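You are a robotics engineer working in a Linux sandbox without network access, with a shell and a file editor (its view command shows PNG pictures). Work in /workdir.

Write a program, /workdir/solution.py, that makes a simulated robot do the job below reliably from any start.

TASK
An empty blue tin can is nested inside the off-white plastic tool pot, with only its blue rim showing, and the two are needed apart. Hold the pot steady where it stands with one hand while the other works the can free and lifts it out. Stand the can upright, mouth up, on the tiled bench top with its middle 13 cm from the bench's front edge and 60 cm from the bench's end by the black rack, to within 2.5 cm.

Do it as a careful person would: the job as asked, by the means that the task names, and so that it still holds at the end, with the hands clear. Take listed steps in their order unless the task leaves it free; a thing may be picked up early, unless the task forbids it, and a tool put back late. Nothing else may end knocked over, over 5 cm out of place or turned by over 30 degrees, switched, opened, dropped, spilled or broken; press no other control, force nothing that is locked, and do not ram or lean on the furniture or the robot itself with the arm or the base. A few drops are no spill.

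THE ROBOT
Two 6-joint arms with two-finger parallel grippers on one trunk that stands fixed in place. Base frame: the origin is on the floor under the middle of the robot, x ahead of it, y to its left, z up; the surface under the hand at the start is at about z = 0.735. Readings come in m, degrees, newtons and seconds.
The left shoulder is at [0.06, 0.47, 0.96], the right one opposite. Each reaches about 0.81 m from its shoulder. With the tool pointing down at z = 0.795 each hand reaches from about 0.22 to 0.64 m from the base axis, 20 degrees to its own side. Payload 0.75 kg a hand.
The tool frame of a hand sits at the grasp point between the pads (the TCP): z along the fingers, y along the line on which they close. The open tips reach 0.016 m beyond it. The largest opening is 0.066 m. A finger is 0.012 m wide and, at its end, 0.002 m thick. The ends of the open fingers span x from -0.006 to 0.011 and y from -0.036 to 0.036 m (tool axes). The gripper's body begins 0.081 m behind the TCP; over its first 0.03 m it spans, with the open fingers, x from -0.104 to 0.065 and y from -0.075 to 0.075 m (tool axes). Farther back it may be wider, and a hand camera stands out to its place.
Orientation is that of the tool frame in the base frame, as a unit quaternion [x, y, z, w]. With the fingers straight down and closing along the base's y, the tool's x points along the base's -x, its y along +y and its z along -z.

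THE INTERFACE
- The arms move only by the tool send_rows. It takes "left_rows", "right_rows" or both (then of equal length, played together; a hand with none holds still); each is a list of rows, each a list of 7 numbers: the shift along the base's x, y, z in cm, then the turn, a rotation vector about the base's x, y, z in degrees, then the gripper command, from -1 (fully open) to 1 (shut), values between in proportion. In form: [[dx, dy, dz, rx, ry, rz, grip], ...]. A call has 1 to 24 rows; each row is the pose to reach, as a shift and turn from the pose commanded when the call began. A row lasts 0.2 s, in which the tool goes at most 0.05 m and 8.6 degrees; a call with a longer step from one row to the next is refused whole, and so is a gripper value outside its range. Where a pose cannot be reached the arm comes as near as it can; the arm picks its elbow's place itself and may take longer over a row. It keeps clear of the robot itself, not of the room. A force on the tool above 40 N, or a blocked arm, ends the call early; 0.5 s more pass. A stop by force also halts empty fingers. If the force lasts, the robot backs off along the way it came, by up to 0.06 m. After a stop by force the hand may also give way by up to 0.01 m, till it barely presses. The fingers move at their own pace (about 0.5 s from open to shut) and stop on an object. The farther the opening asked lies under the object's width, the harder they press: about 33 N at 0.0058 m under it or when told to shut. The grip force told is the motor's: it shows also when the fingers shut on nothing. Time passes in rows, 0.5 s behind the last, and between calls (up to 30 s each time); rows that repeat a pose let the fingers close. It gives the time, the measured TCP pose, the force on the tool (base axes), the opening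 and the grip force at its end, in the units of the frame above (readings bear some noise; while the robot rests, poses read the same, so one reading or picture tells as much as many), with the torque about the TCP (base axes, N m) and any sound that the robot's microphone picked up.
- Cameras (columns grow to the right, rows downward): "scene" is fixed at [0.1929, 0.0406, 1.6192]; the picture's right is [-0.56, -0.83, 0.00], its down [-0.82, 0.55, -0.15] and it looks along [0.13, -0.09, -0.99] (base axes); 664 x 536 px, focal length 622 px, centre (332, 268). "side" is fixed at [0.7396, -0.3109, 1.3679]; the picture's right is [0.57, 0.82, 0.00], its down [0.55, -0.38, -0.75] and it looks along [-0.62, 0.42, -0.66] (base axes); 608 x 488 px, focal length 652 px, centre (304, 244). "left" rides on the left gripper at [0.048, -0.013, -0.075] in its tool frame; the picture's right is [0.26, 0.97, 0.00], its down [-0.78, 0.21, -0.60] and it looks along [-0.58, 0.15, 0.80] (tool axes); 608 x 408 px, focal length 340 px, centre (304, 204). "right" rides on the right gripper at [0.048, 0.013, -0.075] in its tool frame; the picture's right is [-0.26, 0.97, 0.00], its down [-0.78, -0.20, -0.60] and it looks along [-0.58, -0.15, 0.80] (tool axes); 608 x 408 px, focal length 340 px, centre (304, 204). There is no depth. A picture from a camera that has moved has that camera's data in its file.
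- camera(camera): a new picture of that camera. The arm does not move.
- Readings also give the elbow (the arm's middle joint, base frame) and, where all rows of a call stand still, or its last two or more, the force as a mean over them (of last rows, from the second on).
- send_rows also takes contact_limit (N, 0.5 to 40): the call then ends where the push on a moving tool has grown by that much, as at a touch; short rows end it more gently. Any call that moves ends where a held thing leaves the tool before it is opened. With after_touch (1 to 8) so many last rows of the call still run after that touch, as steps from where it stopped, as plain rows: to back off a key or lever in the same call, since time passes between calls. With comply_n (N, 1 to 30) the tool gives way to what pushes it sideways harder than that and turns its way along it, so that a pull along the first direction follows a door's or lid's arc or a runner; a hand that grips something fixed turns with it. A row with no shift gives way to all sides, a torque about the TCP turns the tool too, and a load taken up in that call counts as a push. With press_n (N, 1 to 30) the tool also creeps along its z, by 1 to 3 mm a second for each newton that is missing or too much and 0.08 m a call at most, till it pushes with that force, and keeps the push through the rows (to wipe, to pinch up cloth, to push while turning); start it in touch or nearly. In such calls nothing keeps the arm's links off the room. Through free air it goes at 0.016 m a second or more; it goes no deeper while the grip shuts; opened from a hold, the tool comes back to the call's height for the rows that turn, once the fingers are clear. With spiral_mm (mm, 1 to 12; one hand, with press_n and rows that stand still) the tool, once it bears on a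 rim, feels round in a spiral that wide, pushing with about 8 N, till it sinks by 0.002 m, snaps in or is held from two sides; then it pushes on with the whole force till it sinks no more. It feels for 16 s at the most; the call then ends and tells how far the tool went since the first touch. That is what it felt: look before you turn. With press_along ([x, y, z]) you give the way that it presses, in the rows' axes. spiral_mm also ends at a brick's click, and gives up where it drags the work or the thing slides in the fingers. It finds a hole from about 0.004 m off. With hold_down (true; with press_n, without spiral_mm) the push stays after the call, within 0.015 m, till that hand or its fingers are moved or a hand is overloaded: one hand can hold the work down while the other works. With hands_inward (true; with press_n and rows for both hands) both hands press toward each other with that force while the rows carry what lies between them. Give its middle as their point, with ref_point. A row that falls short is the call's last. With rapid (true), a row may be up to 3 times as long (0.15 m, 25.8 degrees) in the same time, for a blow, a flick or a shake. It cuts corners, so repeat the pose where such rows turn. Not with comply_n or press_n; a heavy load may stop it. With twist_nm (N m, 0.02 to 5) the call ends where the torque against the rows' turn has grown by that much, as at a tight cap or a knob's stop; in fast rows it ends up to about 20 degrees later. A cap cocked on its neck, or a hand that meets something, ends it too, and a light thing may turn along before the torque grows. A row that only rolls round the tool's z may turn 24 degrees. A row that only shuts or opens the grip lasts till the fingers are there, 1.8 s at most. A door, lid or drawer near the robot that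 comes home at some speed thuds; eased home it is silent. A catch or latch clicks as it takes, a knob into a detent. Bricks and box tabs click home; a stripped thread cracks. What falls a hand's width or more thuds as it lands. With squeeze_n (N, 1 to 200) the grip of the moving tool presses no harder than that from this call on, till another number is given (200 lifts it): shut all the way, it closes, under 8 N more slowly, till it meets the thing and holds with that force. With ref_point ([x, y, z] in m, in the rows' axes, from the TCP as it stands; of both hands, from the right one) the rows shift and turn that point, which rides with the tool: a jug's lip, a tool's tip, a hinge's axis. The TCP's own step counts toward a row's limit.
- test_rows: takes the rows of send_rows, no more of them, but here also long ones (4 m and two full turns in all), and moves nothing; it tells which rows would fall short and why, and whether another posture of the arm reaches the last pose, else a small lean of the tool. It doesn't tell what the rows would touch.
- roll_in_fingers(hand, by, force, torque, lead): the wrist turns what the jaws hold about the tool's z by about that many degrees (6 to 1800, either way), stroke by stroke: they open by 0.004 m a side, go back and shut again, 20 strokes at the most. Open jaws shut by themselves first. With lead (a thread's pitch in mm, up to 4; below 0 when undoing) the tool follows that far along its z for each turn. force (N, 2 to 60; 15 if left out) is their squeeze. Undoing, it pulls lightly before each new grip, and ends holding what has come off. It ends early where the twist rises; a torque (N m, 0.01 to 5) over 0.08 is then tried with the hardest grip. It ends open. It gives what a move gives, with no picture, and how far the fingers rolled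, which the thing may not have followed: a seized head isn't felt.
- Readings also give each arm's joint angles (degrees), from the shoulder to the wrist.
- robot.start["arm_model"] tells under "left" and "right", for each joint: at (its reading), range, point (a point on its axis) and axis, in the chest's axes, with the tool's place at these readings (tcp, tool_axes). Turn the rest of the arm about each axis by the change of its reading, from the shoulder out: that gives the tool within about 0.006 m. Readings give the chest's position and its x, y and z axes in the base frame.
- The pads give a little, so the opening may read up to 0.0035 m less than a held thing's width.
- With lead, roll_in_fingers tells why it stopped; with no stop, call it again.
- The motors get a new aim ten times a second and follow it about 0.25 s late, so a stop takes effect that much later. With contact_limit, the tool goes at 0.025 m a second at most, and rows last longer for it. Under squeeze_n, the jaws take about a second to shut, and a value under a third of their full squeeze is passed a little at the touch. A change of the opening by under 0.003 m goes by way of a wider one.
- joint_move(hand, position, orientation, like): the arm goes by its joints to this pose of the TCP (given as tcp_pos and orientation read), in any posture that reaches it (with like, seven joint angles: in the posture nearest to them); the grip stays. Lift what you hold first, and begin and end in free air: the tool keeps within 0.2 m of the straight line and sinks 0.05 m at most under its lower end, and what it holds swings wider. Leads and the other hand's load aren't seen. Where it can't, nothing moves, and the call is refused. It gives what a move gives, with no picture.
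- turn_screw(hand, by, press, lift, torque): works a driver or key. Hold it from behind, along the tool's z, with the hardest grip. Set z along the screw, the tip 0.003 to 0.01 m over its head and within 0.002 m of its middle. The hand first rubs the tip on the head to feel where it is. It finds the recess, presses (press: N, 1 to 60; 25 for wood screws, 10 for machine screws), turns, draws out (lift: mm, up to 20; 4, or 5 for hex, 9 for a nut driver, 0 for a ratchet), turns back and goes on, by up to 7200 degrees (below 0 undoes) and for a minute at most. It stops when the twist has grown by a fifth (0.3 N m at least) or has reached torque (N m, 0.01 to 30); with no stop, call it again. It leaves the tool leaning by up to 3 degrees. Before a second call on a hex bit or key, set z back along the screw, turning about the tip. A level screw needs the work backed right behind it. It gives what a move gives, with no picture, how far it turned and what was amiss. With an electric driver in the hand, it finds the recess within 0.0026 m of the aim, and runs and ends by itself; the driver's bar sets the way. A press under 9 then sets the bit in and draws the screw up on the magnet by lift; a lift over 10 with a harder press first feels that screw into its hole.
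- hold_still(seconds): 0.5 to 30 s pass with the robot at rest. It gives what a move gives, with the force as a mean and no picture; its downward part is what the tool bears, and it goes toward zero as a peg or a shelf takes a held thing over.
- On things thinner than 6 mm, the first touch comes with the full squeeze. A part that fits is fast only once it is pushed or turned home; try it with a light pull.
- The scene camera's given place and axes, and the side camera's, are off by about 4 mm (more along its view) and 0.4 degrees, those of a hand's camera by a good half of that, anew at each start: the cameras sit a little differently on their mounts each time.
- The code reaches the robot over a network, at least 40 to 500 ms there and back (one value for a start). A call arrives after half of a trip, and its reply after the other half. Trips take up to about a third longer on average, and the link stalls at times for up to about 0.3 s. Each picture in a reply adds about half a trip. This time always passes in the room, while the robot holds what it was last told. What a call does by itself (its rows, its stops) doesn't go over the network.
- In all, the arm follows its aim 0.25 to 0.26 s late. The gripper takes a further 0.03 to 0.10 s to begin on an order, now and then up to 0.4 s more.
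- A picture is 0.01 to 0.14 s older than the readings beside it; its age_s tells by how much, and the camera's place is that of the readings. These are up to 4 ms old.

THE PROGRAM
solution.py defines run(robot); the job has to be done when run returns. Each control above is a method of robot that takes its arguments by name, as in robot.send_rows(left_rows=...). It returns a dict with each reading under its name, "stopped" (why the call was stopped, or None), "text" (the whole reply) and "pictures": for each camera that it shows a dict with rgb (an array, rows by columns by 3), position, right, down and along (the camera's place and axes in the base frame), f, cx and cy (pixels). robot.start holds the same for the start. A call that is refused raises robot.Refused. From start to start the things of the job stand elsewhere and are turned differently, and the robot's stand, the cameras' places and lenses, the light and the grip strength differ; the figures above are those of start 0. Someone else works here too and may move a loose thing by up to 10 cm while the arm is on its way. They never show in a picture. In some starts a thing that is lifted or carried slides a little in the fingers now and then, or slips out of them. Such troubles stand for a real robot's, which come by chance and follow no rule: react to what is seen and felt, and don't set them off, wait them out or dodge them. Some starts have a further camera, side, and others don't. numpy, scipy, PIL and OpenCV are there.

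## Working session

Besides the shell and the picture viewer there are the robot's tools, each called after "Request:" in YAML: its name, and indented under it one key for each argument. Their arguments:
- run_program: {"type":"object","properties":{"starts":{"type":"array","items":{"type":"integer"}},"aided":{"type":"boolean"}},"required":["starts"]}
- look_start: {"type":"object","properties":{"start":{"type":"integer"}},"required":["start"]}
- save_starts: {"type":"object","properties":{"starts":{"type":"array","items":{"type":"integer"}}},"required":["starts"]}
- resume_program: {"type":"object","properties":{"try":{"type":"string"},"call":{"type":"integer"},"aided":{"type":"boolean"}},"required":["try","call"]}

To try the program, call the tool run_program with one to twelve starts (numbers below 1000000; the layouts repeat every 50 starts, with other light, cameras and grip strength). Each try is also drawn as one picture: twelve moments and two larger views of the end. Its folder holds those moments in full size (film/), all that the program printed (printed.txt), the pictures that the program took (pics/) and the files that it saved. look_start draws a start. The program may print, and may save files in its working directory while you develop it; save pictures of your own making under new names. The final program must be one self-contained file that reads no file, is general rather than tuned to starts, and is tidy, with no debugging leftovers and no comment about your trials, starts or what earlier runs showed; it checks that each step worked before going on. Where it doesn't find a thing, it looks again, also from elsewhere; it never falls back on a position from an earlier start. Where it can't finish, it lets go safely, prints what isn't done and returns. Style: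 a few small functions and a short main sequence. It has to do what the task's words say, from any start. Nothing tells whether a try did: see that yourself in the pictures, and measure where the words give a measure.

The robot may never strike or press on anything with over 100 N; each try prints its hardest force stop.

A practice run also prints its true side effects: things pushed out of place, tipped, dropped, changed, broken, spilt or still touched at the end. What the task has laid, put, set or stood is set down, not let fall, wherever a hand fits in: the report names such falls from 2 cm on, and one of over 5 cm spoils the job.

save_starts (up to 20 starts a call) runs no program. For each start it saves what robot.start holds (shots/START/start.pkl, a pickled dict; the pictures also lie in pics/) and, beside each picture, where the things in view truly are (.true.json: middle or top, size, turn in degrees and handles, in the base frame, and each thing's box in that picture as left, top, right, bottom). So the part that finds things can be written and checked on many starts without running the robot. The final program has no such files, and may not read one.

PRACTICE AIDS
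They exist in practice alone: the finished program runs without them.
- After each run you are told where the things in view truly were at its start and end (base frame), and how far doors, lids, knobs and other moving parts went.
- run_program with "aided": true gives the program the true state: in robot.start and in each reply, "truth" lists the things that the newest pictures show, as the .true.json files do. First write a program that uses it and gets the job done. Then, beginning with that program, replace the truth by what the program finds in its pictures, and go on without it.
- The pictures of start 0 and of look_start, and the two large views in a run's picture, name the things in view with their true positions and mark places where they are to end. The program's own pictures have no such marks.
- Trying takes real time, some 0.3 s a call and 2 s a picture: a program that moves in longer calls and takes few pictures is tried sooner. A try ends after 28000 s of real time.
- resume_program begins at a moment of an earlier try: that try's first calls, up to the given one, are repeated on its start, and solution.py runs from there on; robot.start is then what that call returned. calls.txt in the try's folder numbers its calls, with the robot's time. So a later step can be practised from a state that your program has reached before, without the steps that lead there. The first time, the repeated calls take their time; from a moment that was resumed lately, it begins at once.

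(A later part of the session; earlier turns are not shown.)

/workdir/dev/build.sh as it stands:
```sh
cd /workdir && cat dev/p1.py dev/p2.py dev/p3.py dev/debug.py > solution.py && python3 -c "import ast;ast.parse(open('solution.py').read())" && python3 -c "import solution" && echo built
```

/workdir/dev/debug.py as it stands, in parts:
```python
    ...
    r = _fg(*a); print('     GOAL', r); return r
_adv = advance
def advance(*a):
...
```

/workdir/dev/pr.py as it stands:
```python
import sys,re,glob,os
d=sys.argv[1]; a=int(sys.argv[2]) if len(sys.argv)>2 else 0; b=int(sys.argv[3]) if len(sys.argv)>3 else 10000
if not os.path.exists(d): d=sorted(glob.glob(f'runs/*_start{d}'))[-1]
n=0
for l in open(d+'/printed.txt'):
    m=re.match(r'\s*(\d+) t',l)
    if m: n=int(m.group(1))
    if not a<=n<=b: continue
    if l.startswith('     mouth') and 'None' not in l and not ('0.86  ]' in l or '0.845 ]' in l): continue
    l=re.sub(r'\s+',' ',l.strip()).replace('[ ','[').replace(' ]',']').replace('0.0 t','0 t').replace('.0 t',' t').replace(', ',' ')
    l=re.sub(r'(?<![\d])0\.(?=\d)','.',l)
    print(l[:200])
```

Request:
run_program:
  starts: [1,3,28,29,32,33,35]
  aided: true

```text
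start 1: the program ran to its end; ended at 290 s after 178 calls; force stops 1, the hardest at 40 N; side effects: none; picture: runs/016_start1/film.png
truly, at the start (base frame, m): white tool pot middle [0.434, -0.033, 0.798], turned -45.0 degrees; blue tool can middle [0.438, -0.036, 0.794], turned -45.0 degrees; tiled bench top top [0.813, -0.318, 0.735], turned -45.0 degrees; green carrier bag middle [0.581, 0.279, 0.762]; brown scrap board middle [0.58, 0.311, 0.746], turned -70.0 degrees; yellow scrap board middle [0.651, 0.266, 0.758], turned -13.0 degrees; key scrap board middle [0.651, 0.233, 0.746], turned -35.0 degrees
truly, at the end (base frame, m): white tool pot middle [0.456, -0.02, 0.798], turned -45.0 degrees; blue tool can middle [0.461, -0.018, 0.794], turned -45.0 degrees; white woven sack middle [0.621, 0.67, 0.846], turned -45.0 degrees
0.4639 0.0026 0.8648] err [-0.8  1.  -0.3] [0.1 0.2 0.1] F [-8.  -7.   3.2] gap 0.0057 | pot [0.456, -0.02, 0.798] y-45.0 t0; can [0.459, -0.019, 0.794] y-45.0 t0;
164 t267 R move [0.4639 0.0026 0.8448] err [ 1.4  4.2 12. ] [ 1.3 -0.4 -0.1] F [-1.9 -2.8 11.2] gap 0.006 | pot [0.456, -0.02, 0.798] y-45.0 t0; can [0.46, -0.017, 0.795] y-45.0 t2;
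165 t268 R move [0.4639 0.0026 0.8448] err [ 1.7  4.6 11.7] [ 1.7 -0.7 -0.2] F [ 6.6  7.5 14.8] gap 0.006 | pot [0.456, -0.02, 0.798] y-45.0 t0; can [0.46, -0.017, 0.795] y-45.0 t2;
166 t270 R move [0.4639 0.0026 0.8448] err [ 2.   4.1 11.7] [ 1.3 -0.9 -0.1] F [ 0.7  3.9 18.9] gap 0.0063 | pot [0.456, -0.02, 0.798] y-45.0 t0; can [0.461, -0.017, 0.795] y-45.0 t2;
167 t271 R move [0.4639 0.0026 0.8448] err [ 1.1  3.4 11.6] [ 1.1 -0.7  0.1] F [ 0.9  5.1 20.1] gap 0.0063 | pot [0.456, -0.02, 0.798] y-45.0 t0; can [0.46, -0.017, 0.795] y-45.0 t2;
Setback: the right hand cannot get to its place
168 t273 L move [0.4155 0.0161 0.8805] err [0.1 0.4 0. ] [-0.1  0.2  0.2] F [  5.2  -9.8 -11. ] gap 0.0 | pot [0.456, -0.02, 0.798] y-45.0 t0; can [0.461, -0.018, 0.795] y-45.0 t1;
169 t276 L move [0.371  0.048  0.9531] err [2.1 0.5 4.4] [-0.4 -0.2  0.2] F [  6.8 -13.2  -9.2] gap 0.0 | pot [0.456, -0.02, 0.798] y-45.0 t0; can [0.461, -0.018, 0.795] y-45.0 t1;
170 t278 L set_gap 0.066 at [0.3732 0.049  0.9572] F [ 0.6 -1.6  1. ] gap 0.066 | pot [0.456, -0.02, 0.798] y-45.0 t0; can [0.461, -0.018, 0.794] y-45.0 t1;
171 t281 L jump [0.3402 0.4701 1.09  ] err [-0.6  0.1 -1.9] q [  0.1 -14.7   0.  100.4  -0.2  94.6  89.3] lean 0
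172 t283 R move [0.465  0.006  0.8684] err [ 1.8 -7.6 -8.5] [-1.9 -0.2  0.9] F [ 0.1  0.2 -7.7] gap 0.0057 | pot [0.456, -0.02, 0.798] y-45.0 t0; can [0.461, -0.018, 0.794] y-45.0 t0;
173 t286 R move [ 0.4526 -0.0255  0.9659] err [ 3.6 -4.5  1. ] [ 0.1  0.  -0.7] F [-3.7 -2.1 -9.2] gap 0.0057 | pot [0.456, -0.02, 0.798] y-45.0 t0; can [0.461, -0.018, 0.794] y-45.0 t0;
174 t287 R set_gap 0.066 at [ 0.457  -0.0302  0.9691] F [ 6.1  5.5 -3.9] gap 0.066 | pot [0.456, -0.02, 0.798] y-45.0 t0; can [0.461, -0.018, 0.794] y-45.0 t0;
175 t289 R jump [ 0.3402 -0.4699  1.09  ] err [2.6 1.7 3.6] q [  0.2 -14.8   0.   99.5   0.2  94.4  90.3] lean 0
     mouth 0.0435 [ 0.4555 -0.0144  0.86  ] score 0.99
     mouth 0.031 [ 0.4607 -0.0131  0.845 ] score 0.91
177 t289 L jump [0.3891 0.0335 0.9804] err [-49.5 436.7 107.7] q [  0.1 -14.7   0.  100.4  -0.2  94.6  89.3] lean 65
Setback: it found no way there; nothing moved
Not done

start 3: the program ran to its end; ended at 128 s after 68 calls; force stops 7, the hardest at 40 N; side effects: none; picture: runs/016_start3/film.png
truly, at the start (base frame, m): white tool pot middle [0.613, -0.132, 0.798], turned -45.0 degrees; blue tool can middle [0.617, -0.136, 0.794], turned -45.0 degrees; tiled bench top top [0.849, -0.354, 0.735], turned -45.0 degrees; green carrier bag middle [0.616, 0.244, 0.762]; brown scrap board middle [0.615, 0.276, 0.746], turned -70.0 degrees; key scrap board middle [0.686, 0.198, 0.746], turned -35.0 degrees
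truly, at the end (base frame, m): white tool pot middle [0.621, -0.131, 0.798], turned -45.0 degrees; blue tool can middle [0.389, 0.113, 0.79], turned -32.0 degrees; tiled bench top top [0.849, -0.354, 0.735], turned -45.0 degrees; white woven sack middle [0.656, 0.635, 0.846], turned -45.0 degrees
truly, parts that move: long nose pliers handle turns from 0 (shut) to 32 (open) degrees: 0 at the start, 0 to 0 on the way, 0 at the end
.0435 [ 0.6181 -0.1333  0.86  ] score 0.96
     mouth 0.031 [0.3878 0.1121 0.845 ] score 0.80
 
 
 
 
 
 
 
 
 
 
 
 
 
 
 
 
 
 
 
 
 
 
 
 
 
 
 
 
 
 
 
 
 
 
 
 
 
 
 
 
 
 
 
 
 
 
 
 
 
 
 
 
 
 
 
 
 
 
 
 
 
 
 
 
 
 
 
 
 
 
 
 
 
 
 
 
 
 
 
 
 
 
 
 
 
 
 
 
 
 
 
 
 
 
 
 
 
 
 
 
 
 
 
 
 
 
 
 
 
 
 
 
 
 
 
 
 
 
 
 
 
 
 
 
 
 
 
 
 
 
 
 
 
 
 
 
 
 
 
 
 
 
 
 
 
 
 
 
 
 
 
 
 
 
 
 
 
 
 
 
 
 
 
 
 
 
 
 
 
 
 
 
 
 
 
 
 
 
 
 
 
 
 
 
 
 
 
 
 
 
 
 
 
 
 
 
 
 
 
 
 
 
 
 
 
 
 
 
 
 
 
 
 
 
 
 
 
 
 
 
 
 
 
 
 
 
 
 
 
 
 
 
 
 
 
 
 
 
 
 
 
 
 
 
 
 
 
 
 
 
 
 
 
 
 
 
 
 
 
 
 
 
 
 
 
 
 
 
 
 
 
 
 
 
 
 
 
 
 
 
 
 
 
 
 
 
 
 
 
 
 
 
 
 
 
 
 
 
 
 
 
 
 
 
 
 
 
 
 
 
 
 
 
 
 
 
 
 
 
 
 
 
 
 
 
 
 
 
 
 
 
 
 
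 
 
 
 
 
 
 
 
 
 
 
 
 
 
 
 
 
 
 
 
 
 
 
 
 
 
 
 
 
 
 
 
 
 
 
 
 
 
 
 
 
 
 
 
 
 
 
 
 
 
 
 
 
 
 
 
 
 
 
 
 
 
 
 
 
 
 
 
 
 
 
 
 
 
 
 
 
 
 
 
 
 
 
 
 
 
 
 
 
 
 
 
 
 
 
 
 
 
 
 
 
 
 
 
 
 
 
 
 
 
 
 
 
 
 
 
 
 
 
 
 
 
 
 
 
 
 
 
 
 
 
 
 
 
 
 
 
 
 
 
 
 
 
 
 
 
 
 
 
 
 
 
 
 
 
 
 
 
 
 
 
 
 
 
 
 
 
 
 
 
 
 
 
 
 
 
 
 
 
 
 
 
 
 
 
 
 
 
 
 
 
 
 
 
 
 
 
 
 
 
 
 
 
 
 
 
 
 
 
 
 
 
 
 
 
 
 
 
 
 
 
 
 
 
 
 
 
 
 
 
 
 
 
 
 
 
 
 
 
 
 
 
 
 
 
 
 
 
 
 
 
 
 
 
 
 
 
 
 
 
 
 
 
 
 
 
 
 
 
 
 
 
 
 
 
 
 
 
 
 
 
 
 
 
 
 
 
 
 
 
 
 
 
 
 
 
 
 
 
 
 
 
 
 
 
 
 
 
 
 
 
 
 
 
 
 
 
 
 
 
 
 
 
 
 
 
 
 
 
 
 
 
 
 
 
 
 
 
 
 
 
 
 
 
 
 
 
 
 
 
 
 
 
 
 
 
 
 
 
 
 
 
 
 
 
 
 
 
 
 
 
 
 
 
 
 
 
 
 
 
 
 
 
 
 
 
 
 
 
 
 
 
 
 
 
 
 
 
 
 
 
 
 
 
 
 
 
 
 
 
 
 
 
 
 
 
 
 
 
 
 
 
 
 
 
 
 
 
 
 
 
 
 
 
 
 
 
 
 
 
 
 
 
 
 
 
 
 
 
 
 
 
 
 
 
 
 
 
 
 
 
 
 
 
 
 
 
 
 
 
 
 
 
 
 
 
 
 
 
 
 
 
 
 
 
 
 
 
 
 
 
 
 
 
 
 
 
 
 
 
 
 
 
 
 
 
 
 
 
 
 
 
 
 
 
 
 
 
 
 
 
 
 
 
 
 
 
 
 
 
 
 
 
 
 
 
 
 
 
 
 
 
 
 
 
 
 
 
 
 
 
 
 
 
 
 
 
 
 
 
 
 
 
 
 
 
 
 
 
 
 
 
 
 
 
 
 
 
 
 
 
 
 
 
 
 
 
 
 
 
 
 
 
 
 
 
 
 
 
 
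 
 
 
 
 
 
 
 
 
 
 
 
 
 
 
 
 
 
 
 
 
 
 
 
 
 
 
 
 
 
 
 
 
 
 
 
 
 
 
 
 
 
 
 
 
 
 
 
 
 
 
 
 
 
 
 
 
 
 
 
 
 
 
 
 
 
 
 
 
 
 
 
 
 
 
 
 
 
 
 
 
 
 
 
 
 
 
 
 
 
 
 
 
 
 
 
 
 
 
 
 
 
 
 
 
 
 
 
 
 
 
 
 
 
 
 
 
 
 
 
 
 
 
 
 
 
 
 
 
 
 
 
 
 
 
 
 
 
 
 
 
 
 
 
 
 
 
 
 
 
 
 
 
 
 
 
 
 
 
 
 
 
 
 
 
 
 
 
 
 
 
 
 
 
 
 
 
 
 
 
 
 
 
 
 
 
 
 
 
 
 
 
 
 
 
 
 
 
 
 
 
 
 
 
 
 
 
 
 
 
 
 
 
 
 
 
 
 
 
 
 
 
 
 
 
 
 
 
 
 
 
 
 
 
 
 
 
 
 
 
 
 
 
 
 
 
 
 
 
 
 
 
 
 
 
 
 
 
 
 
 
 
 
 
 
 
 

Done

start 28: the program ran to its end; ended at 104 s after 58 calls; force stops 0; side effects: none; picture: runs/016_start28/film.png
truly, at the start (base frame, m): white tool pot middle [0.602, -0.121, 0.798], turned -45.0 degrees; blue tool can middle [0.605, -0.124, 0.794], turned -45.0 degrees; tiled bench top top [0.813, -0.318, 0.735], turned -45.0 degrees; green carrier bag middle [0.58, 0.279, 0.762]; brown scrap board middle [0.58, 0.311, 0.746], turned -70.0 degrees; key scrap board middle [0.65, 0.234, 0.746], turned -35.0 degrees; yellow scrap board middle [0.65, 0.266, 0.758], turned -13.0 degrees
truly, at the end (base frame, m): white tool pot middle [0.606, -0.118, 0.798], turned -43.0 degrees; blue tool can middle [0.361, 0.15, 0.79], turned -33.0 degrees; tiled bench top top [0.813, -0.318, 0.735], turned -45.0 degrees; white woven sack middle [0.62, 0.671, 0.846], turned -45.0 degrees
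truly, parts that move: long nose pliers handle turns from 0 (shut) to 32 (open) degrees: 0 at the start, 0 to 0 on the way, 0 at the end
.0435 [ 0.6007 -0.1189  0.86  ] score 0.94
     mouth 0.031 [0.3564 0.1483 0.845 ] score 0.81
 
 
 
 
 
 
 
 
 
 
 
 
 
 
 
 
 
 
 
 
 
 
 
 
 
 
 
 
 
 
 
 
 
 
 
 
 
 
 
 
 
 
 
 
 
 
 
 
 
 
 
 
 
 
 
 
 
 
 
 
 
 
 
 
 
 
 
 
 
 
 
 
 
 
 
 
 
 
 
 
 
 
 
 
 
 
 
 
 
 
 
 
 
 
 
 
 
 
 
 
 
 
 
 
 
 
 
 
 
 
 
 
 
 
 
 
 
 
 
 
 
 
 
 
 
 
 
 
 
 
 
 
 
 
 
 
 
 
 
 
 
 
 
 
 
 
 
 
 
 
 
 
 
 
 
 
 
 
 
 
 
 
 
 
 
 
 
 
 
 
 
 
 
 
 
 
 
 
 
 
 
 
 
 
 
 
 
 
 
 
 
 
 
 
 
 
 
 
 
 
 
 
 
 
 
 
 
 
 
 
 
 
 
 
 
 
 
 
 
 
 
 
 
 
 
 
 
 
 
 
 
 
 
 
 
 
 
 
 
 
 
 
 
 
 
 
 
 
 
 
 
 
 
 
 
 
 
 
 
 
 
 
 
 
 
 
 
 
 
 
 
 
 
 
 
 
 
 
 
 
 
 
 
 
 
 
 
 
 
 
 
 
 
 
 
 
 
 
 
 
 
 
 
 
 
 
 
 
 
 
 
 
 
 
 
 
 
 
 
 
 
 
 
 
 
 
 
 
 
 
 
 
 
 
 
 
 
 
 
 
 
 
 
 
 
 
 
 
 
 
 
 
 
 
 
 
 
 
 
 
 
 
 
 
 
 
 
 
 
 
 
 
 
 
 
 
 
 
 
 
 
 
 
 
 
 
 
 
 
 
 
 
 
 
 
 
 
 
 
 
 
 
 
 
 
 
 
 
 
 
 
 
 
 
 
 
 
 
 
 
 
 
 
 
 
 
 
 
 
 
 
 
 
 
 
 
 
 
 
 
 
 
 
 
 
 
 
 
 
 
 
 
 
 
 
 
 
 
 
 
 
 
 
 
 
 
 
 
 
 
 
 
 
 
 
 
 
 
 
 
 
 
 
 
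 
 
 
 
 
 
 
 
 
 
 
 
 
 
 
 
 
 
 
 
 
 
 
 
 
 
 
 
 
 
 
 
 
 
 
 
 
 
 
 
 
 
 
 
 
 
 
 
 
 
 
 
 
 
 
 
 
 
 
 
 
 
 
 
 
 
 
 
 
 
 
 
 
 
 
 
 
 
 
 
 
 
 
 
 
 
 
 
 
 
 
 
 
 
 
 
 
 
 
 
 
 
 
 
 
 
 
 
 
 
 
 
 
 
 
 
 
 
 
 
 
 
 
 
 
 
 
 
 
 
 
 
 
 
 
 
 
 
 
 
 
 
 
 
 
 
 
 
 
 
 
 
 
 
 
 
 
 
 
 
 
 
 
 
 
 
 
 
 
 
 
 
 
 
 
 
 
 
 
 
 
 
 
 
 
 
 
 
 
 
 
 
 
 
 
 
 
 
 
 
 
 
 
 
 
 
 
 
 
 
 
 
 
 
 
 
 
 
 
 
 
 
 
 
 
 
 
 
 
 
 
 
 
 
 
 
 
 
 
 
 
 
 
 
 
 
 
 
 
 
 
 
 
 
 
 
 
 
 
 
 
 
 
 
 
 
 
 
 
 
 
 
 
 
 
 
 
 
 
 
 
 
 
 
 
 
 
 
 
 
 
 
 
 
 
 
 
 
 
 
 
 
 
 
 
 
 
 
 
 
 
 
 
 
 
 
 
 
 
 
 
 
 
 
 
 
 
 
 
 
 
 
 
 
 
 
 
 
 
 
 
 
 
 
 
 
 
 
 
 
 
 
 
 
 
 
 
 
 
 
 
 
 
 
 
 
 
 
 
 
 
 
 
 
 
 
 
 
 
 
 
 
 
 
 
 
 
 
 
 
 
 
 
 
 
 
 
 
 
 
 
 
 
 
 
 
 
 
 
 
 
 
 
 
 
 
 
 
 
 
 
 
 
 
 
 
 
 
 
 
 
 
 
 
 
 
 
 
 
 
 
 
 
 
 
 
 
 
 
 
 
 
 
 
 
 
 
 
 
 
 
 
 
 
 
 
 
 
 
 
 
 
 
 
 
 
 
 
 
 
 
 
 
 
 
 
 
 
 
 
 
 
 
 
 
 
 
 
 
 
 
 
 
 
 
 
 
 
 
 
 
 
 
 
 
 
 
 
 
 
 
 
 
 
 
 
 
 
 
 
 
 
 
 
 
 
 
 
 
 
 
 
 
 
 
 
 
 
 
 
 
 
 
 
 
 
 
 
 
 
 
 
 
 
 
 
 
 
 
 
 
 
 
 
 
 
 
 
 
 
 
 
 
 
 
 
 
 
 
 
 
 
 
 
 
 
 
 
 
 
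 
 
 
 
 
 
 
 
 
 
 
 
 
 
 
 
 
 
 
 
 
 
 
 
 
 
 
 
 
 
 
 
 
 
 
 
 
 
 
 
 
 
 
 
 
 
 
 
 
 
 
 
 
 
 
 
 
 
 
 
 
 
 
 
 
 
 
 
 
 
 
 
 
 
 
 
 
 
 
 
 
 
 
 
 
 
 
 
 
 
 
 
 
 
 
 
 
 
 
 
 
 
 
 
 
 
 
 
 
 
 
 
 
 
 
 

Done

start 29: the program ran to its end; ended at 117 s after 61 calls; force stops 0; side effects: none; picture: runs/016_start29/film.png
truly, at the start (base frame, m): white tool pot middle [0.57, -0.038, 0.798], turned -45.0 degrees; blue tool can middle [0.573, -0.041, 0.794], turned -45.0 degrees; tiled bench top top [0.884, -0.389, 0.735], turned -45.0 degrees; green carrier bag middle [0.651, 0.209, 0.762]; brown scrap board middle [0.651, 0.241, 0.746], turned -70.0 degrees
truly, at the end (base frame, m): white tool pot middle [0.575, -0.041, 0.798], turned -45.0 degrees; blue tool can middle [0.43, 0.076, 0.79], turned -47.0 degrees
.0435 [ 0.576  -0.0391  0.86  ] score 0.97
     mouth 0.031 [0.4308 0.0789 0.845 ] score 0.91
 
 
 
 
 
 
 
 
 
 
 
 
 
 
 
 
 
 
 
 
 
 
 
 
 
 
 
 
 
 
 
 
 
 
 
 
 
 
 
 
 
 
 
 
 
 
 
 
 
 
 
 
 
 
 
 
 
 
 
 
 
 
 
 
 
 
 
 
 
 
 
 
 
 
 
 
 
 
 
 
 
 
 
 
 
 
 
 
 
 
 
 
 
 
 
 
 
 
 
 
 
 
 
 
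 
 
 
 
 
 
 
 
 
 
 
 
 
 
 
 
 
 
 
 
 
 
 
 
 
 
 
 
 
 
 
 
 
 
 
 
 
 
 
 
 
 
 
 
 
 
 
 
 
 
 
 
 
 
 
 
 
 
 
 
 
 
 
 
 
 
 
 
 
 
 
 
 
 
 
 
 
 
 
 
 
 
 
 
 
 
 
 
 
 
 
 
 
 
 
 
 
 
 
 
 
 
 
 
 
 
 
 
 
 
 
 
 
 
 
 
 
 
 
 
 
 
 
 
 
 
 
 
 
 
 
 
 
 
 
 
 
 
 
 
 
 
 
 
 
 
 
 
 
 
 
 
 
 
 
 
 
 
 
 
 
 
 
 
 
 
 
 
 
 
 
 
 
 
 
 
 
 
 
 
 
 
 
 
 
 
 
 
 
 
 
 
 
 
 
 
 
 
 
 
 
 
 
 
 
 
 
 
 
 
 
 
 
 
 
 
 
 
 
 
 
 
 
 
 
 
 
 
 
 
 
 
 
 
 
 
 
 
 
 
 
 
 
 
 
 
 
 
 
 
 
 
 
 
 
 
 
 
 
 
 
 
 
 
 
 
 
 
 
 
 
 
 
 
 
 
 
 
 
 
 
 
 
 
 
 
 
 
 
 
 
 
 
 
 
 
 
 
 
 
 
 
 
 
 
 
 
 
 
 
 
 
 
 
 
 
 
 
 
 
 
 
 
 
 
 
 
 
 
 
 
 
 
 
 
 
 
 
 
 
 
 
 
 
 
 
 
 
 
 
 
 
 
 
 
 
 
 
 
 
 
 
 
 
 
 
 
 
 
 
 
 
 
 
 
 
 
 
 
 
 
 
 
 
 
 
 
 
 
 
 
 
 
 
 
 
 
 
 
 
 
 
 
 
 
 
 
 
 
 
 
 
 
 
 
 
 
 
 
 
 
 
 
 
 
 
 
 
 
 
 
 
 
 
 
 
 
 
 
 
 
 
 
 
 
 
 
 
 
 
 
 
 
 
 
 
 
 
 
 
 
 
 
 
 
 
 
 
 
 
 
 
 
 
 
 
 
 
 
 
 
 
 
 
 
 
 
 
 
 
 
 
 
 
 
 
 
 
 
 
 
 
 
 
 
 
 
 
 
 
 
 
 
 
 
 
 
 
 
 
 
 
 
 
 
 
 
 
 
 
 
 
 
 
 
 
 
 
 
 
 
 
 
 
 
 
 
 
 
 
 
 
 
 
 
 
 
 
 
 
 
 
 
 
 
 
 
 
 
 
 
 
 
 
 
 
 
 
 
 
 
 
 
 
 
 
 
 
 
 
 
 
 
 
 
 
 
 
 
 
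 
 
 
 
 
 
 
 
 
 
 
 
 
 
 
 
 
 
 
 
 
 
 
 
 
 
 
 
 
 
 
 
 
 
 
 
 
 
 
 
 
 
 
 
 
 
 
 
 
 
 
 
 
 
 
 
 
 
 
 
 
 
 
 
 
 
 
 
 
 
 
 
 
 
 
 
 
 
 
 
 
 
 
 
 
 
 
 
 
 
 
 
 
 
 
 
 
 
 
 
 
 
 
 
 
 
 
 
 
 
 
 
 
 
 
 
 
 
 
 
 
 
 
 
 
 
 
 
 
 
 
 
 
 
 
 
 
 
 
 
 
 
 
 
 
 
 
 
 
 
 
 
 
 
 
 
 
 
 
 
 
 
 
 
 
 
 
 
 
 
 
 
 
 
 
 
 
 
 
 
 
 
 
 
 
 
 
 
 
 
 
 
 
 
 
 
 
 
 
 
 
 
 
 
 
 
 
 
 
 
 
 
 
 
 
 
 
 
 
 
 
 
 
 
 
 
 
 
 
 
 
 
 
 
 
 
 
 
 
 
 
 
 
 
 
 
 
 
 
 
 
 
 
 
 
 
 
 
 
 
 
 
 
 
 
 
 
 
 
 
 
 
 
 
 
 
 
 
 
 
 
 
 
 
 
 
 
 
 
 
 
 
 
 
 
 
 
 
 
 
 
 
 
 
 
 
 
 
 
 
 
 
 
 
 
 
 
 
 
 
 
 
 
 
 
 
 
 
 
 
 
 
 
 
 
 
 
 
 
 
 
 
 
 
 
 
 
 
 
 
 
 
 
 
 
 
 
 
 
 
 
 
 
 
 
 
 
 
 
 
 
 
 
 
 
 
 
 
 
 
 
 
 
 
 
 
 
 
 
 
 
 
 
 
 
 
 
 
 
 
 
 
 
 
 
 
 
 
 
 
 
 
 
 
 
 
 
 
 
 
 
 
 
 
 
 
 
 
 
 
 
 
 
 
 
 
 
 
 
 
 
 
 
 
 
 
 
 
 
 
 
 
 
 
 
 
 
 
 
 
 
 
 
 
 
 
 
 
 
 
 
 
 
 
 
 
 
 
 
 
 
 
 
 
 
 
 
 
 
 
 
 
 
 
 
 

Done

start 32: the program ran to its end; ended at 220 s after 112 calls; force stops 1, the hardest at 40 N; side effects: none; picture: runs/016_start32/film.png
truly, at the start (base frame, m): white tool pot middle [0.646, -0.235, 0.798], turned -45.0 degrees; blue tool can middle [0.649, -0.239, 0.794], turned -45.0 degrees; tiled bench top top [0.849, -0.424, 0.735], turned -45.0 degrees; green carrier bag middle [0.616, 0.173, 0.762]; brown scrap board middle [0.615, 0.205, 0.746], turned -70.0 degrees; yellow scrap board middle [0.686, 0.16, 0.758], turned -13.0 degrees; key scrap board middle [0.686, 0.127, 0.746], turned -35.0 degrees
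truly, at the end (base frame, m): white tool pot middle [0.644, -0.234, 0.798], turned -44.0 degrees; blue tool can middle [0.334, 0.102, 0.79], turned -33.0 degrees; white woven sack middle [0.656, 0.564, 0.846], turned -45.0 degrees
truly, parts that move: red clip jaw turns from 0 (shut) to 28 (open) degrees: -0 at the start, -0 to -0 on the way, -0 at the end; black clip jaw turns from 0 (shut) to 28 (open) degrees: -0 at the start, -0 to -0 on the way, -0 at the end; long nose pliers handle turns from 0 (shut) to 32 (open) degrees: 0 at the start, 0 to 0 on the way, 0 at the end
.0435 [ 0.6413 -0.2366  0.86  ] score 0.92
     mouth 0.031 [0.3343 0.1001 0.845 ] score 0.71
 
 
 
 
 
 
 
 
 
 
 
 
 
 
 
 
 
 
 
 
 
 
 
 
 
 
 
 
 
 
 
 
 
 
 
 
 
 
 
 
 
 
 
 
 
 
 
 
 
 
 
 
 
 
 
 
 
 
 
 
 
 
 
 
 
 
 
 
 
 
 
 
 
 
 
 
 
 
 
 
 
 
 
 
 
 
 
 
 
 
 
 
 
 
 
 
 
 
 
 
 
 
 
 
 
 
 
 
 
 
 
 
 
 
 
 
 
 
 
 
 
 
 
 
 
 
 
 
 
 
 
 
 
 
 
 
 
 
 
 
 
 
 
 
 
 
 
 
 
 
 
 
 
 
 
 
 
 
 
 
 
 
 
 
 
 
 
 
 
 
 
 
 
 
 
 
 
 
 
 
 
 
 
 
 
 
 
 
 
 
 
 
 
 
 
 
 
 
 
 
 
 
 
 
 
 
 
 
 
 
 
 
 
 
 
 
 
 
 
 
 
 
 
 
 
 
 
 
 
 
 
 
 
 
 
 
 
 
 
 
 
 
 
 
 
 
 
 
 
 
 
 
 
 
 
 
 
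 
 
 
 
 
 
 
 
 
 
 
 
 
 
 
 
 
 
 
 
 
 
 
 
 
 
 
 
 
 
 
 
 
 
 
 
 
 
 
 
 
 
 
 
 
 
 
 
 
 
 
 
 
 
 
 
 
 
 
 
 
 
 
 
 
 
 
 
 
 
 
 
 
 
 
 
 
 
 
 
 
 
 
 
 
 
 
 
 
 
 
 
 
 
 
 
 
 
 
 
 
 
 
 
 
 
 
 
 
 
 
 
 
 
 
 
 
 
 
 
 
 
 
 
 
 
 
 
 
 
 
 
 
 
 
 
 
 
 
 
 
 
 
 
 
 
 
 
 
 
 
 
 
 
 
 
 
 
 
 
 
 
 
 
 
 
 
 
 
 
 
 
 
 
 
 
 
 
 
 
 
 
 
 
 
 
 
 
 
 
 
 
 
 
 
 
 
 
 
 
 
 
 
 
 
 
 
 
 
 
 
 
 
 
 
 
 
 
 
 
 
 
 
 
 
 
 
 
 
 
 
 
 
 
 
 
 
 
 
 
 
 
 
 
 
 
 
 
 
 
 
 
 
 
 
 
 
 
 
 
 
 
 
 
 
 
 
 
 
 
 
 
 
 
 
 
 
 
 
 
 
 
 
 
 
 
 
 
 
 
 
 
 
 
 
 
 
 
 
 
 
 
 
 
 
 
 
 
 
 
 
 
 
 
 
 
 
 
 
 
 
 
 
 
 
 
 
 
 
 
 
 
 
 
 
 
 
 
 
 
 
 
 
 
 
 
 
 
 
 
 
 
 
 
 
 
 
 
 
 
 
 
 
 
 
 
 
 
 
 
 
 
 
 
 
 
 
 
 
 
 
 
 
 
 
 
 
 
 
 
 
 
 
 
 
 
 
 
 
 
 
 
 
 
 
 
 
 
 
 
 
 
 
 
 
 
 
 
 
 
 
 
 
 
 
 
 
 
 
 
 
 
 
 
 
 
 
 
 
 
 
 
 
 
 
 
 
 
 
 
 
 
 
 
 
 
 
 
 
 
 
 
 
 
 
 
 
 
 
 
 
 
 
 
 
 
 
 
 
 
 
 
 
 
 
 
 
 
 
 
 
 
 
 
 
 
 
 
 
 
 
 
 
 
 
 
 
 
 
 
 
 
 
 
 
 
 
 
 
 
 
 
 
 
 
 
 
 
 
 
 
 
 
 
 
 
 
 
 
 
 
 
 
 
 
 
 
 
 
 
 
 
 
 
 
 
 
 
 
 
 
 
 
 
 
 
 
 
 
 
 
 
 
 
 
 
 
 
 
 
 
 
 
 
 
 
 
 
 
 
 
 
 
 
 
 
 
 
 
 
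 
 
 
 
 
 
 
 
 
 
 
 
 
 
 
 
 
 
 
 
 
 
 
 
 
 
 
 
 
 
 
 
 
 
 
 
 
 
 
 
 
 
 
 
 
 
 
 
 
 
 
 
 
 
 
 
 
 
 
 
 
 
 
 
 
 
 
 
 
 
 
 
 
 
 
 
 
 
 
 
 
 
 
 
 
 
 
 
 
 
 
 
 
 
 
 
 
 
 
 
 
 
 
 
 
 
 
 
 
 
 
 
 
 
 
 
 
 
 
 
 
 
 
 
 
 
 
 
 
 
 
 
 
 
 
 
 
 
 
 
 
 
 
 
 
 
 
 
 
 
 
 
 
 
 
 
 
 
 
 
 
 
 
 
 
 
 
 
 
 
 
 
 
 
 
 
 
 
 
 
 
 
 
 
 
 
 
 
 
 
 
 
 
 
 
 
 
 
 
 
 
 
 
 
 
 
 
 
 
 
 
 
 
 
 
 
 
 
 
 
 
 
 
 
 
 
 
 
 
 
 
 
 
 
 
 
 
 
 
 
 
 
 
 
 
 
 
 
 
 
 
 
 
 
 
 
 
 
 
 
 
 
 
 
 
 
 
 
 
 
 
 
 
 
 
 
 
 
 
 
 
 
 
 
 
 
 
 
 
 
 
 
 
 
 
 
 
 
 
 
 
 
 
 
 
 
 
 
 
 
 
 
 
 
 
 
 
 
 
 
 
 
 
 
 
 
 
 
 
 
 
 
 
 
 
 
 
 
 
 
 
 
 

Done

start 33: the program ran to its end; ended at 93 s after 53 calls; force stops 0; side effects: none; picture: runs/016_start33/film.png
truly, at the start (base frame, m): white tool pot middle [0.526, 0.059, 0.798], turned -45.0 degrees; blue tool can middle [0.53, 0.056, 0.794], turned -45.0 degrees; tiled bench top top [0.813, -0.318, 0.735], turned -45.0 degrees; green carrier bag middle [0.581, 0.279, 0.762]; brown scrap board middle [0.58, 0.311, 0.746], turned -70.0 degrees; yellow scrap board middle [0.651, 0.266, 0.758], turned -13.0 degrees; key scrap board middle [0.651, 0.233, 0.746], turned -35.0 degrees
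truly, at the end (base frame, m): white tool pot middle [0.527, 0.06, 0.798], turned -45.0 degrees; blue tool can middle [0.359, 0.131, 0.79], turned -34.0 degrees; brown scrap board middle [0.58, 0.311, 0.746], turned -70.0 degrees; green carrier bag middle [0.581, 0.279, 0.762]
truly, parts that move: long nose pliers handle turns from 0 (shut) to 32 (open) degrees: 0 at the start, 0 to 0 on the way, 0 at the end
h 0.0435 [0.5342 0.0654 0.86  ] score 0.97
     mouth 0.031 [0.3642 0.1361 0.845 ] score 0.93
 
 
 
 
 
 
 
 
 
 
 
 
 
 
 
 
 
 
 
 
 
 
 
 
 
 
 
 
 
 
 
 
 
 
 
 
 
 
 
 
 
 
 
 
 
 
 
 
 
 
 
 
 
 
 
 
 
 
 
 
 
 
 
 
 
 
 
 
 
 
 
 
 
 
 
 
 
 
 
 
 
 
 
 
 
 
 
 
 
 
 
 
 
 
 
 
 
 
 
 
 
 
 
 
 
 
 
 
 
 
 
 
 
 
 
 
 
 
 
 
 
 
 
 
 
 
 
 
 
 
 
 
 
 
 
 
 
 
 
 
 
 
 
 
 
 
 
 
 
 
 
 
 
 
 
 
 
 
 
 
 
 
 
 
 
 
 
 
 
 
 
 
 
 
 
 
 
 
 
 
 
 
 
 
 
 
 
 
 
 
 
 
 
 
 
 
 
 
 
 
 
 
 
 
 
 
 
 
 
 
 
 
 
 
 
 
 
 
 
 
 
 
 
 
 
 
 
 
 
 
 
 
 
 
 
 
 
 
 
 
 
 
 
 
 
 
 
 
 
 
 
 
 
 
 
 
 
 
 
 
 
 
 
 
 
 
 
 
 
 
 
 
 
 
 
 
 
 
 
 
 
 
 
 
 
 
 
 
 
 
 
 
 
 
 
 
 
 
 
 
 
 
 
 
 
 
 
 
 
 
 
 
 
 
 
 
 
 
 
 
 
 
 
 
 
 
 
 
 
 
 
 
 
 
 
 
 
 
 
 
 
 
 
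 
 
 
 
 
 
 
 
 
 
 
 
 
 
 
 
 
 
 
 
 
 
 
 
 
 
 
 
 
 
 
 
 
 
 
 
 
 
 
 
 
 
 
 
 
 
 
 
 
 
 
 
 
 
 
 
 
 
 
 
 
 
 
 
 
 
 
 
 
 
 
 
 
 
 
 
 
 
 
 
 
 
 
 
 
 
 
 
 
 
 
 
 
 
 
 
 
 
 
 
 
 
 
 
 
 
 
 
 
 
 
 
 
 
 
 
 
 
 
 
 
 
 
 
 
 
 
 
 
 
 
 
 
 
 
 
 
 
 
 
 
 
 
 
 
 
 
 
 
 
 
 
 
 
 
 
 
 
 
 
 
 
 
 
 
 
 
 
 
 
 
 
 
 
 
 
 
 
 
 
 
 
 
 
 
 
 
 
 
 
 
 
 
 
 
 
 
 
 
 
 
 
 
 
 
 
 
 
 
 
 
 
 
 
 
 
 
 
 
 
 
 
 
 
 
 
 
 
 
 
 
 
 
 
 
 
 
 
 
 
 
 
 
 
 
 
 
 
 
 
 
 
 
 
 
 
 
 
 
 
 
 
 
 
 
 
 
 
 
 
 
 
 
 
 
 
 
 
 
 
 
 
 
 
 
 
 
 
 
 
 
 
 
 
 
 
 
 
 
 
 
 
 
 
 
 
 
 
 
 
 
 
 
 
 
 
 
 
 
 
 
 
 
 
 
 
 
 
 
 
 
 
 
 
 
 
 
 
 
 
 
 
 
 
 
 
 
 
 
 
 
 
 
 
 
 
 
 
 
 
 
 
 
 
 
 
 
 
 
 
 
 
 
 
 
 
 
 
 
 
 
 
 
 
 
 
 
 
 
 
 
 
 
 
 
 
 
 
 
 
 
 
 
 
 
 
 
 
 
 
 
 
 
 
 
 
 
 
 
 
 
 
 
 
 
 
 
 
 
 
 
 
 
 
 
 
 
 
 
 
 
 
 
 
 
 
 
 
 
 
 
 
 
 
 
 
 
 
 
 
 
 
 
 
 
 
 
 
 
 
 
 
 
 
 
 
 
 
 
 
 
 
 
 
 
 
 
 
 
 
 
 
 
 
 
 
 
 
 
 
 
 
 
 
 
 
 
 
 
 
 
 
 
 
 
 
 
 
 
 
 
 
 
 
 
 
 
 
 
 
 
 
 
 
 
 
 
 
 
 
 
 
 
 
 
 
 
 
 
 
 
 
 
 
 
 
 
 
 
 
 
 
 
 
 
 
 
 
 
 
 
 
 
 
 
 
 
 
 
 
 
 
 
 
 
 
 
 
 
 
 
 
 
 
 
 
 
 
 
 
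 
 
 
 
 
 
 
 
 
 
 
 
 
 
 
 
 
 
 
 
 
 
 
 
 
 
 
 
 
 
 
 
 
 
 
 
 
 
 
 
 
 
 
 
 
 
 
 
 
 
 
 
 
 
 
 
 
 
 
 
 
 
 
 
 
 
 
 
 
 
 
 
 
 
 
 
 
 
 
 
 
 
 
 
 
 
 
 
 
 
 
 
 
 
 
 
 
 
 
 
 
 
 
 
 
 
 
 
 
 
 
 
 
 
 
 
 
 
 
 
 
 
 
 
 
 
 
 
 
 
 
 
 
 
 
 
 
 
 
 
 
 
 
 
 
 
 
 
 
 
 
 
 
 
 
 
 
 
 
 
 
 
 
 
 
 
 
 
 
 
 
 
 
 
 
 
 
 
 
 
 
 
 
 
 
 
 
 
 
 
 
 
 
 
 
 
 
 
 
 
 
 
 
 
 
 
 
 
 
 
 
 
 
 
 
 
 
 
 
 
 
 
 
 
 
 
 
 
 
 
 
 
 
 
 
 
 
 
 
 
 
 
 
 
 
 
 
 
 
 
 
 
 
 
 
 
 

Done

start 35: the program ran to its end; ended at 237 s after 120 calls; force stops 3, the hardest at 40 N; side effects: none; picture: runs/016_start35/film.png
truly, at the start (base frame, m): white tool pot middle [0.557, 0.02, 0.798], turned -45.0 degrees; blue tool can middle [0.561, 0.016, 0.794], turned -45.0 degrees; tiled bench top top [0.849, -0.354, 0.735], turned -45.0 degrees; green carrier bag middle [0.616, 0.244, 0.762]; brown scrap board middle [0.615, 0.276, 0.746], turned -70.0 degrees; yellow scrap board middle [0.686, 0.231, 0.758], turned -13.0 degrees; key scrap board middle [0.686, 0.198, 0.746], turned -35.0 degrees
truly, at the end (base frame, m): white tool pot middle [0.562, 0.018, 0.798], turned -48.0 degrees; blue tool can middle [0.395, 0.099, 0.79], turned -34.0 degrees
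h 0.0435 [0.5562 0.0217 0.86  ] score 0.96
     mouth 0.031 [0.3892 0.1014 0.845 ] score 0.89
 
 
 
 
 
 
 
 
 
 
 
 
 
 
 
 
 
 
 
 
 
 
 
 
 
 
 
 
 
 
 
 
 
 
 
 
 
 
 
 
 
 
 
 
 
 
 
 
 
 
 
 
 
 
 
 
 
 
 
 
 
 
 
 
 
 
 
 
 
 
 
 
 
 
 
 
 
 
 
 
 
 
 
 
 
 
 
 
 
 
 
 
 
 
 
 
 
 
 
 
 
 
 
 
 
 
 
 
 
 
 
 
 
 
 
 
 
 
 
 
 
 
 
 
 
 
 
 
 
 
 
 
 
 
 
 
 
 
 
 
 
 
 
 
 
 
 
 
 
 
 
 
 
 
 
 
 
 
 
 
 
 
 
 
 
 
 
 
 
 
 
 
 
 
 
 
 
 
 
 
 
 
 
 
 
 
 
 
 
 
 
 
 
 
 
 
 
 
 
 
 
 
 
 
 
 
 
 
 
 
 
 
 
 
 
 
 
 
 
 
 
 
 
 
 
 
 
 
 
 
 
 
 
 
 
 
 
 
 
 
 
 
 
 
 
 
 
 
 
 
 
 
 
 
 
 
 
 
 
 
 
 
 
 
 
 
 
 
 
 
 
 
 
 
 
 
 
 
 
 
 
 
 
 
 
 
 
 
 
 
 
 
 
 
 
 
 
 
 
 
 
 
 
 
 
 
 
 
 
 
 
 
 
 
 
 
 
 
 
 
 
 
 
 
 
 
 
 
 
 
 
 
 
 
 
 
 
 
 
 
 
 
 
 
 
 
 
 
 
 
 
 
 
 
 
 
 
 
 
 
 
 
 
 
 
 
 
 
 
 
 
 
 
 
 
 
 
 
 
 
 
 
 
 
 
 
 
 
 
 
 
 
 
 
 
 
 
 
 
 
 
 
 
 
 
 
 
 
 
 
 
 
 
 
 
 
 
 
 
 
 
 
 
 
 
 
 
 
 
 
 
 
 
 
 
 
 
 
 
 
 
 
 
 
 
 
 
 
 
 
 
 
 
 
 
 
 
 
 
 
 
 
 
 
 
 
 
 
 
 
 
 
 
 
 
 
 
 
 
 
 
 
 
 
 
 
 
 
 
 
 
 
 
 
 
 
 
 
 
 
 
 
 
 
 
 
 
 
 
 
 
 
 
 
 
 
 
 
 
 
 
 
 
 
 
 
 
 
 
 
 
 
 
 
 
 
 
 
 
 
 
 
 
 
 
 
 
 
 
 
 
 
 
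 
 
 
 
 
 
 
 
 
 
 
 
 
 
 
 
 
 
 
 
 
 
 
 
 
 
 
 
 
 
 
 
 
 
 
 
 
 
 
 
 
 
 
 
 
 
 
 
 
 
 
 
 
 
 
 
 
 
 
 
 
 
 
 
 
 
 
 
 
 
 
 
 
 
 
 
 
 
 
 
 
 
 
 
 
 
 
 
 
 
 
 
 
 
 
 
 
 
 
 
 
 
 
 
 
 
 
 
 
 
 
 
 
 
 
 
 
 
 
 
 
 
 
 
 
 
 
 
 
 
 
 
 
 
 
 
 
 
 
 
 
 
 
 
 
 
 
 
 
 
 
 
 
 
 
 
 
 
 
 
 
 
 
 
 
 
 
 
 
 
 
 
 
 
 
 
 
 
 
 
 
 
 
 
 
 
 
 
 
 
 
 
 
 
 
 
 
 
 
 
 
 
 
 
 
 
 
 
 
 
 
 
 
 
 
 
 
 
 
 
 
 
 
 
 
 
 
 
 
 
 
 
 
 
 
 
 
 
 
 
 
 
 
 
 
 
 
 
 
 
 
 
 
 
 
 
 
 
 
 
 
 
 
 
 
 
 
 
 
 
 
 
 
 
 
 
 
 
 
 
 
 
 
 
 
 
 
 
 
 
 
 
 
 
 
 
 
 
 
 
 
 
 
 
 
 
 
 
 
 
 
 
 
 
 
 
 
 
 
 
 
 
 
 
 
 
 
 
 
 
 
 
 
 
 
 
 
 
 
 
 
 
 
 
 
 
 
 
 
 
 
 
 
 
 
 
 
 
 
 
 
 
 
 
 
 
 
 
 
 
 
 
 
 
 
 
 
 
 
 
 
 
 
 
 
 
 
 
 
 
 
 
 
 
 
 
 
 
 
 
 
 
 
 
 
 
 
 
 
 
 
 
 
 
 
 
 
 
 
 
 
 
 
 
 
 
 
 
 
 
 
 
 
 
 
 
 
 
 
 
 
 
 
 
 
 
 
 
 
 
 
 
 
 
 
 
 
 
 
 
 
 
 
 
 
 
 
 
 
 
 
 
 
 
 
 
 
 
 
 
 
 
 
 
 
 
 
 
 
 
 
 
 
 
 
 
 
 
 
 
 
 
 
 
 
 
 
 
 
 
 
 
 
 
 
 
 
 
 
 
 
 
 
 
 
 
 
 
 
 
 
 
 
 
 
 
 
 
 
 
 
 
 
 
 
 
 
 
 
 
 
 
 
 
 
 
 
 
 
 
 
 
 
 
 
 
 
 
 
 
 
 
 
 
 
 
 
 
 
 
 
 
 
 
 
 
 
 
 
 
 
 
 
 
 
 
 
 
 
 
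 
 
 
 
 
 
 
 
 
 
 
 
 
 
 
 
 
 
 
 
 
 
 
 
 
 
 
 
 
 
 
 
 
 
 
 
 
 
 
 
 
 
 
 
 
 
 

Done
```

```bash
cd /workdir && python3 - <<'E'
p=open('dev/debug.py').read()
p=p[:p.index('_adv = advance')]
p+='''
_print = print
def print(*a):
    with open('trace.txt', 'a') as f: _print(*a, file=f)
    if str(a[0]).startswith(('Setback', 'Done', 'Not')): _print(*[str(x)[:110] for x in a])
'''
open('dev/debug.py','w').write(p)
p=open('dev/pr.py').read()
p=p.replace("for l in open(d+'/printed.txt'):","for l in open(d+'/trace.txt' if os.path.exists(d+'/trace.txt') else d+'/printed.txt'):\n    if not l.strip(): continue")
open('dev/pr.py','w').write(p)
E
python3 dev/pr.py 1 20 36; grep -h Setback runs/016_start1/printed.txt; python3 dev/pr.py 32 0 8;  python3 dev/pr.py runs/014_start32 0 8; grep -h -E "Setback|STOP" runs/016_start35/printed.txt runs/016_start3/printed.txt runs/016_start32/printed.txt | cut -c1-30,90-200
```

```text
20 t32 L move [.3946 .0056 .8801] err [-.1 .9 -1.9] [.2 .2 .3] F [-2.1 5.8 7.] gap .0 | pot [.434 -.033 .798] y-45 t0; can [.438 -.036 .794] y-45 t0;
21 t34 L move [.3946 .0056 .8801] err [-.1 -1. 2.2] [.1 -.3 -.1] F [1.5 -6.5 -8.9] gap .0 | pot [.434 -.033 .798] y-45 t0; can [.438 -.036 .794] y-45 t0;
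22 t35 L move [.3946 .0056 .8801] err [.5 .2 .4] [.2 -.2 .2] F [-.1 .6 6.6] gap .0 | pot [.434 -.033 .798] y-45 t0; can [.438 -.036 .794] y-45 t0;
23 t37 L move [.3946 .0056 .8721] err [1.5 1. .5] [-.1 .2 .5] F [-3.8 3.2 6.5] gap .0 | pot [.434 -.033 .798] y-45 t0; can [.438 -.036 .794] y-45 t0;
24 t38 L move [.3946 .0056 .8681] err [1.4 0. 3.8] [-.5 .1 0.] F [.6 .9 9.] gap .0 | pot [.434 -.033 .798] y-45 t0; can [.438 -.036 .794] y-45 t0;
25 t40 L move [.3946 .0056 .8641] err [1.6 -.4 7.5] [-.5 -.4 -0.] F [.6 2.2 9.5] gap .0 | pot [.434 -.033 .798] y-45 t0; can [.438 -.036 .794] y-45 t0;
26 t42 R jump [.4327 -.0404 .9733] err [-2. -4.7 7.2] q [44.3 22.6 0. 80. 17.5 48.2 146.4] lean 33
27 t42 R look True q .99 21356 twist [-4.1 -3.1 5.9] shift [-2.5 6.2 -8.3]
27 t42 R find can [.4371 -.0304 .846] score .95 moved [-2.3 -.7 -.7]
28 t45 R move [.441 -.013 .8866] err [-1.8 -1.2 -.3] [-.2 .2 .1] F [5. 3.5 6.4] gap .066 | pot [.434 -.033 .798] y-45 t0; can [.438 -.036 .794] y-45 t0;
29 t45 R look True q .99 23935 twist [-3.8 -2.9 6.6] shift [-3.2 6.9 -7.4]
29 t45 R find can [.4377 -.031 .8481] score .96 moved [.7 -.6 2.1]
30 t47 R set_gap .005 at [.4385 -.0138 .8861] F [.3 -2. 3.5] gap .0042 | pot [.434 -.033 .798] y-45 t0; can [.438 -.036 .794] y-45 t0;
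31 t49 R move [.4417 -.0137 .8647] err [-.1 1.3 .3] [0. .1 0.] F [3.8 2. 6.4] gap .0042 | pot [.434 -.033 .798] y-45 t0; can [.438 -.036 .794] y-45 t0;
32 t50 R move [.4417 -.0137 .8447] err [3.4 4.7 14.3] [1.8 -.7 -.7] F [5.1 5.3 14.6] gap .0045 | pot [.434 -.033 .798] y-45 t0; can [.439 -.034 .796] y-45 t3;
33 t52 R move [.4417 -.0137 .8447] err [2.7 5. 13.9] [1.5 -.9 .2] F [-4.3 -1.5 17.] gap .0045 | pot [.434 -.033 .798] y-45 t0; can [.439 -.034 .795] y-44 t3;
34 t54 R move [.4417 -.0137 .8447] err [3. 4.3 13.7] [1.5 -1.1 0.] F [9.4 11. 23.8] gap .0048 | pot [.434 -.033 .797] y-45 t0; can [.439 -.034 .795] y-44 t2;
35 t55 R move [.4417 -.0137 .8447] err [2.4 3.2 13.8] [1.3 -1.2 .4] F [10.8 12.6 26.9] gap .0045 | pot [.434 -.033 .797] y-45 t0; can [.439 -.035 .795] y-44 t1;
Setback: the right hand cannot get to its place
36 t57 L move [.3962 .0053 .8836] err [-.3 -.4 -2.3] [-0. .2 .2] F [2.7 -5.6 -9.9] gap .0 | pot [.434 -.033 .798] y-45 t0; can [.439 -.035 .795] y-44 t1;
Setback: the right hand cannot get to its place
Setback: the right arm was stopped: stopped in row 4 (right hand): the force on the tool passed its limit at 40 N (the readings are from after the stop) (hand on the other arm); the commanded pose is now the measured one
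Setback: the right hand cannot get to its place
Setback: the right hand cannot get to its place
Setback: the right hand cannot get to its place
Setback: it found no way there; nothing moved
1 t2 L jump [.3399 .47 1.09] err [.5 -1.2 3.5] q [.2 -14.9 0. 99.6 .1 94.9 89.6] lean 0
2 t4 R jump [.3399 -.47 1.09] err [2.3 1.1 2.8] q [.2 -14.8 0. 99.5 0. 94.5 89.7] lean 0
4 t7 L jump [.3605 .3032 1.165] err [-4.6 4.8 6.1] q [25.8 -7.1 0. 77.2 5. 100.3 150.2] lean 10
5 t7 L look False q .84 8834 twist [0. 0. 0.] shift [0. 0. 0.]
6 t12 L jump [.1976 .2545 1.165] err [-.2 1.5 3.7] q [58.9 -22.8 0. 92.2 -2. 100.5 -166.7] lean 10
7 t12 L look False q .98 2413 twist [0. 0. 0.] shift [0. 0. 0.]
8 t18 L jump [.2967 .2823 1.165] err [-6. 2.9 5.5] q [34. -14.1 0. 84.3 7. 101.7 135.8] lean 10
1 t2 R jump [.3399 -.47 1.09] err [1.6 .9 -2.1] q [.2 -14.4 0. 100.1 0. 94.4 89.6] lean 0
2 t4 L jump [.3399 .47 1.09] err [.2 -1.4 -1.3] q [.2 -14.4 0. 100. .2 95. 89.7] lean 0
4 t6 L jump [.3604 .3031 1.165] err [-4. 4.2 1.3] q [25.9 -6.8 0. 77.7 4.9 100.2 150.3] lean 10
5 t6 L look False q .83 8691 twist [0. 0. 0.] shift [0. 0. 0.]
6 t12 L jump [.1975 .2545 1.165] err [.2 .2 -.3] q [59.1 -22.4 0. 92.6 -2.2 100.4 -166.5] lean 10
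7 t12 L look False q .98 2381 twist [0. 0. 0.] shift [0. 0. 0.]
8 t17 L jump [.2967 .2822 1.165] err [-5. 3.1 .8] q [34. -13.7 0. 84.9 6.8 101.6 135.7] lean 10
STOP stopped in row 3 (left haadings [ 38.   58.9   0.   39.6  16.3  54.3 148.3] 0.0352
Setback: the can slipped off t
STOP stopped in row 7 (left haadings [ 38.2  60.7   0.   37.1  15.7  54.7 148.3] 0.0325
STOP stopped in row 4 (left haadings [ 38.   60.2   0.   37.9  16.   54.1 148.3] 0.0328
STOP stopped in row 3 (right heading [ 27.   54.3   0.   44.5  15.1  56.8 152.7] 0.0386
STOP stopped in row 6 (right heading [ 28.2  44.    0.   41.8  15.4  67.5 156. ] 0.0387
STOP stopped in row 13 (right readin [ 37.1  46.    0.   36.8  13.4  71.4 158.4] 0.0387
STOP stopped in row 4 (right heading [ 37.1  45.9   0.   37.6  13.2  71.6 158.4] 0.0387
STOP stopped in row 6 (right heading [ 57.4  53.5   0.   49.   11.2  49.9 170. ] 0.0389
STOP stopped in row 5 (right heading [ 57.4  52.4   0.   48.8  10.9  49.8 169.7] 0.039
Setback: the right hand cannot
STOP stopped in row 3 (right heading [ 57.3  54.1   0.   47.4  10.6  51.2 169.6] 0.0391
STOP stopped in row 5 (right heading [ 20.8  56.5   0.   41.4   8.4  64.7 142.8] 0.0347
```

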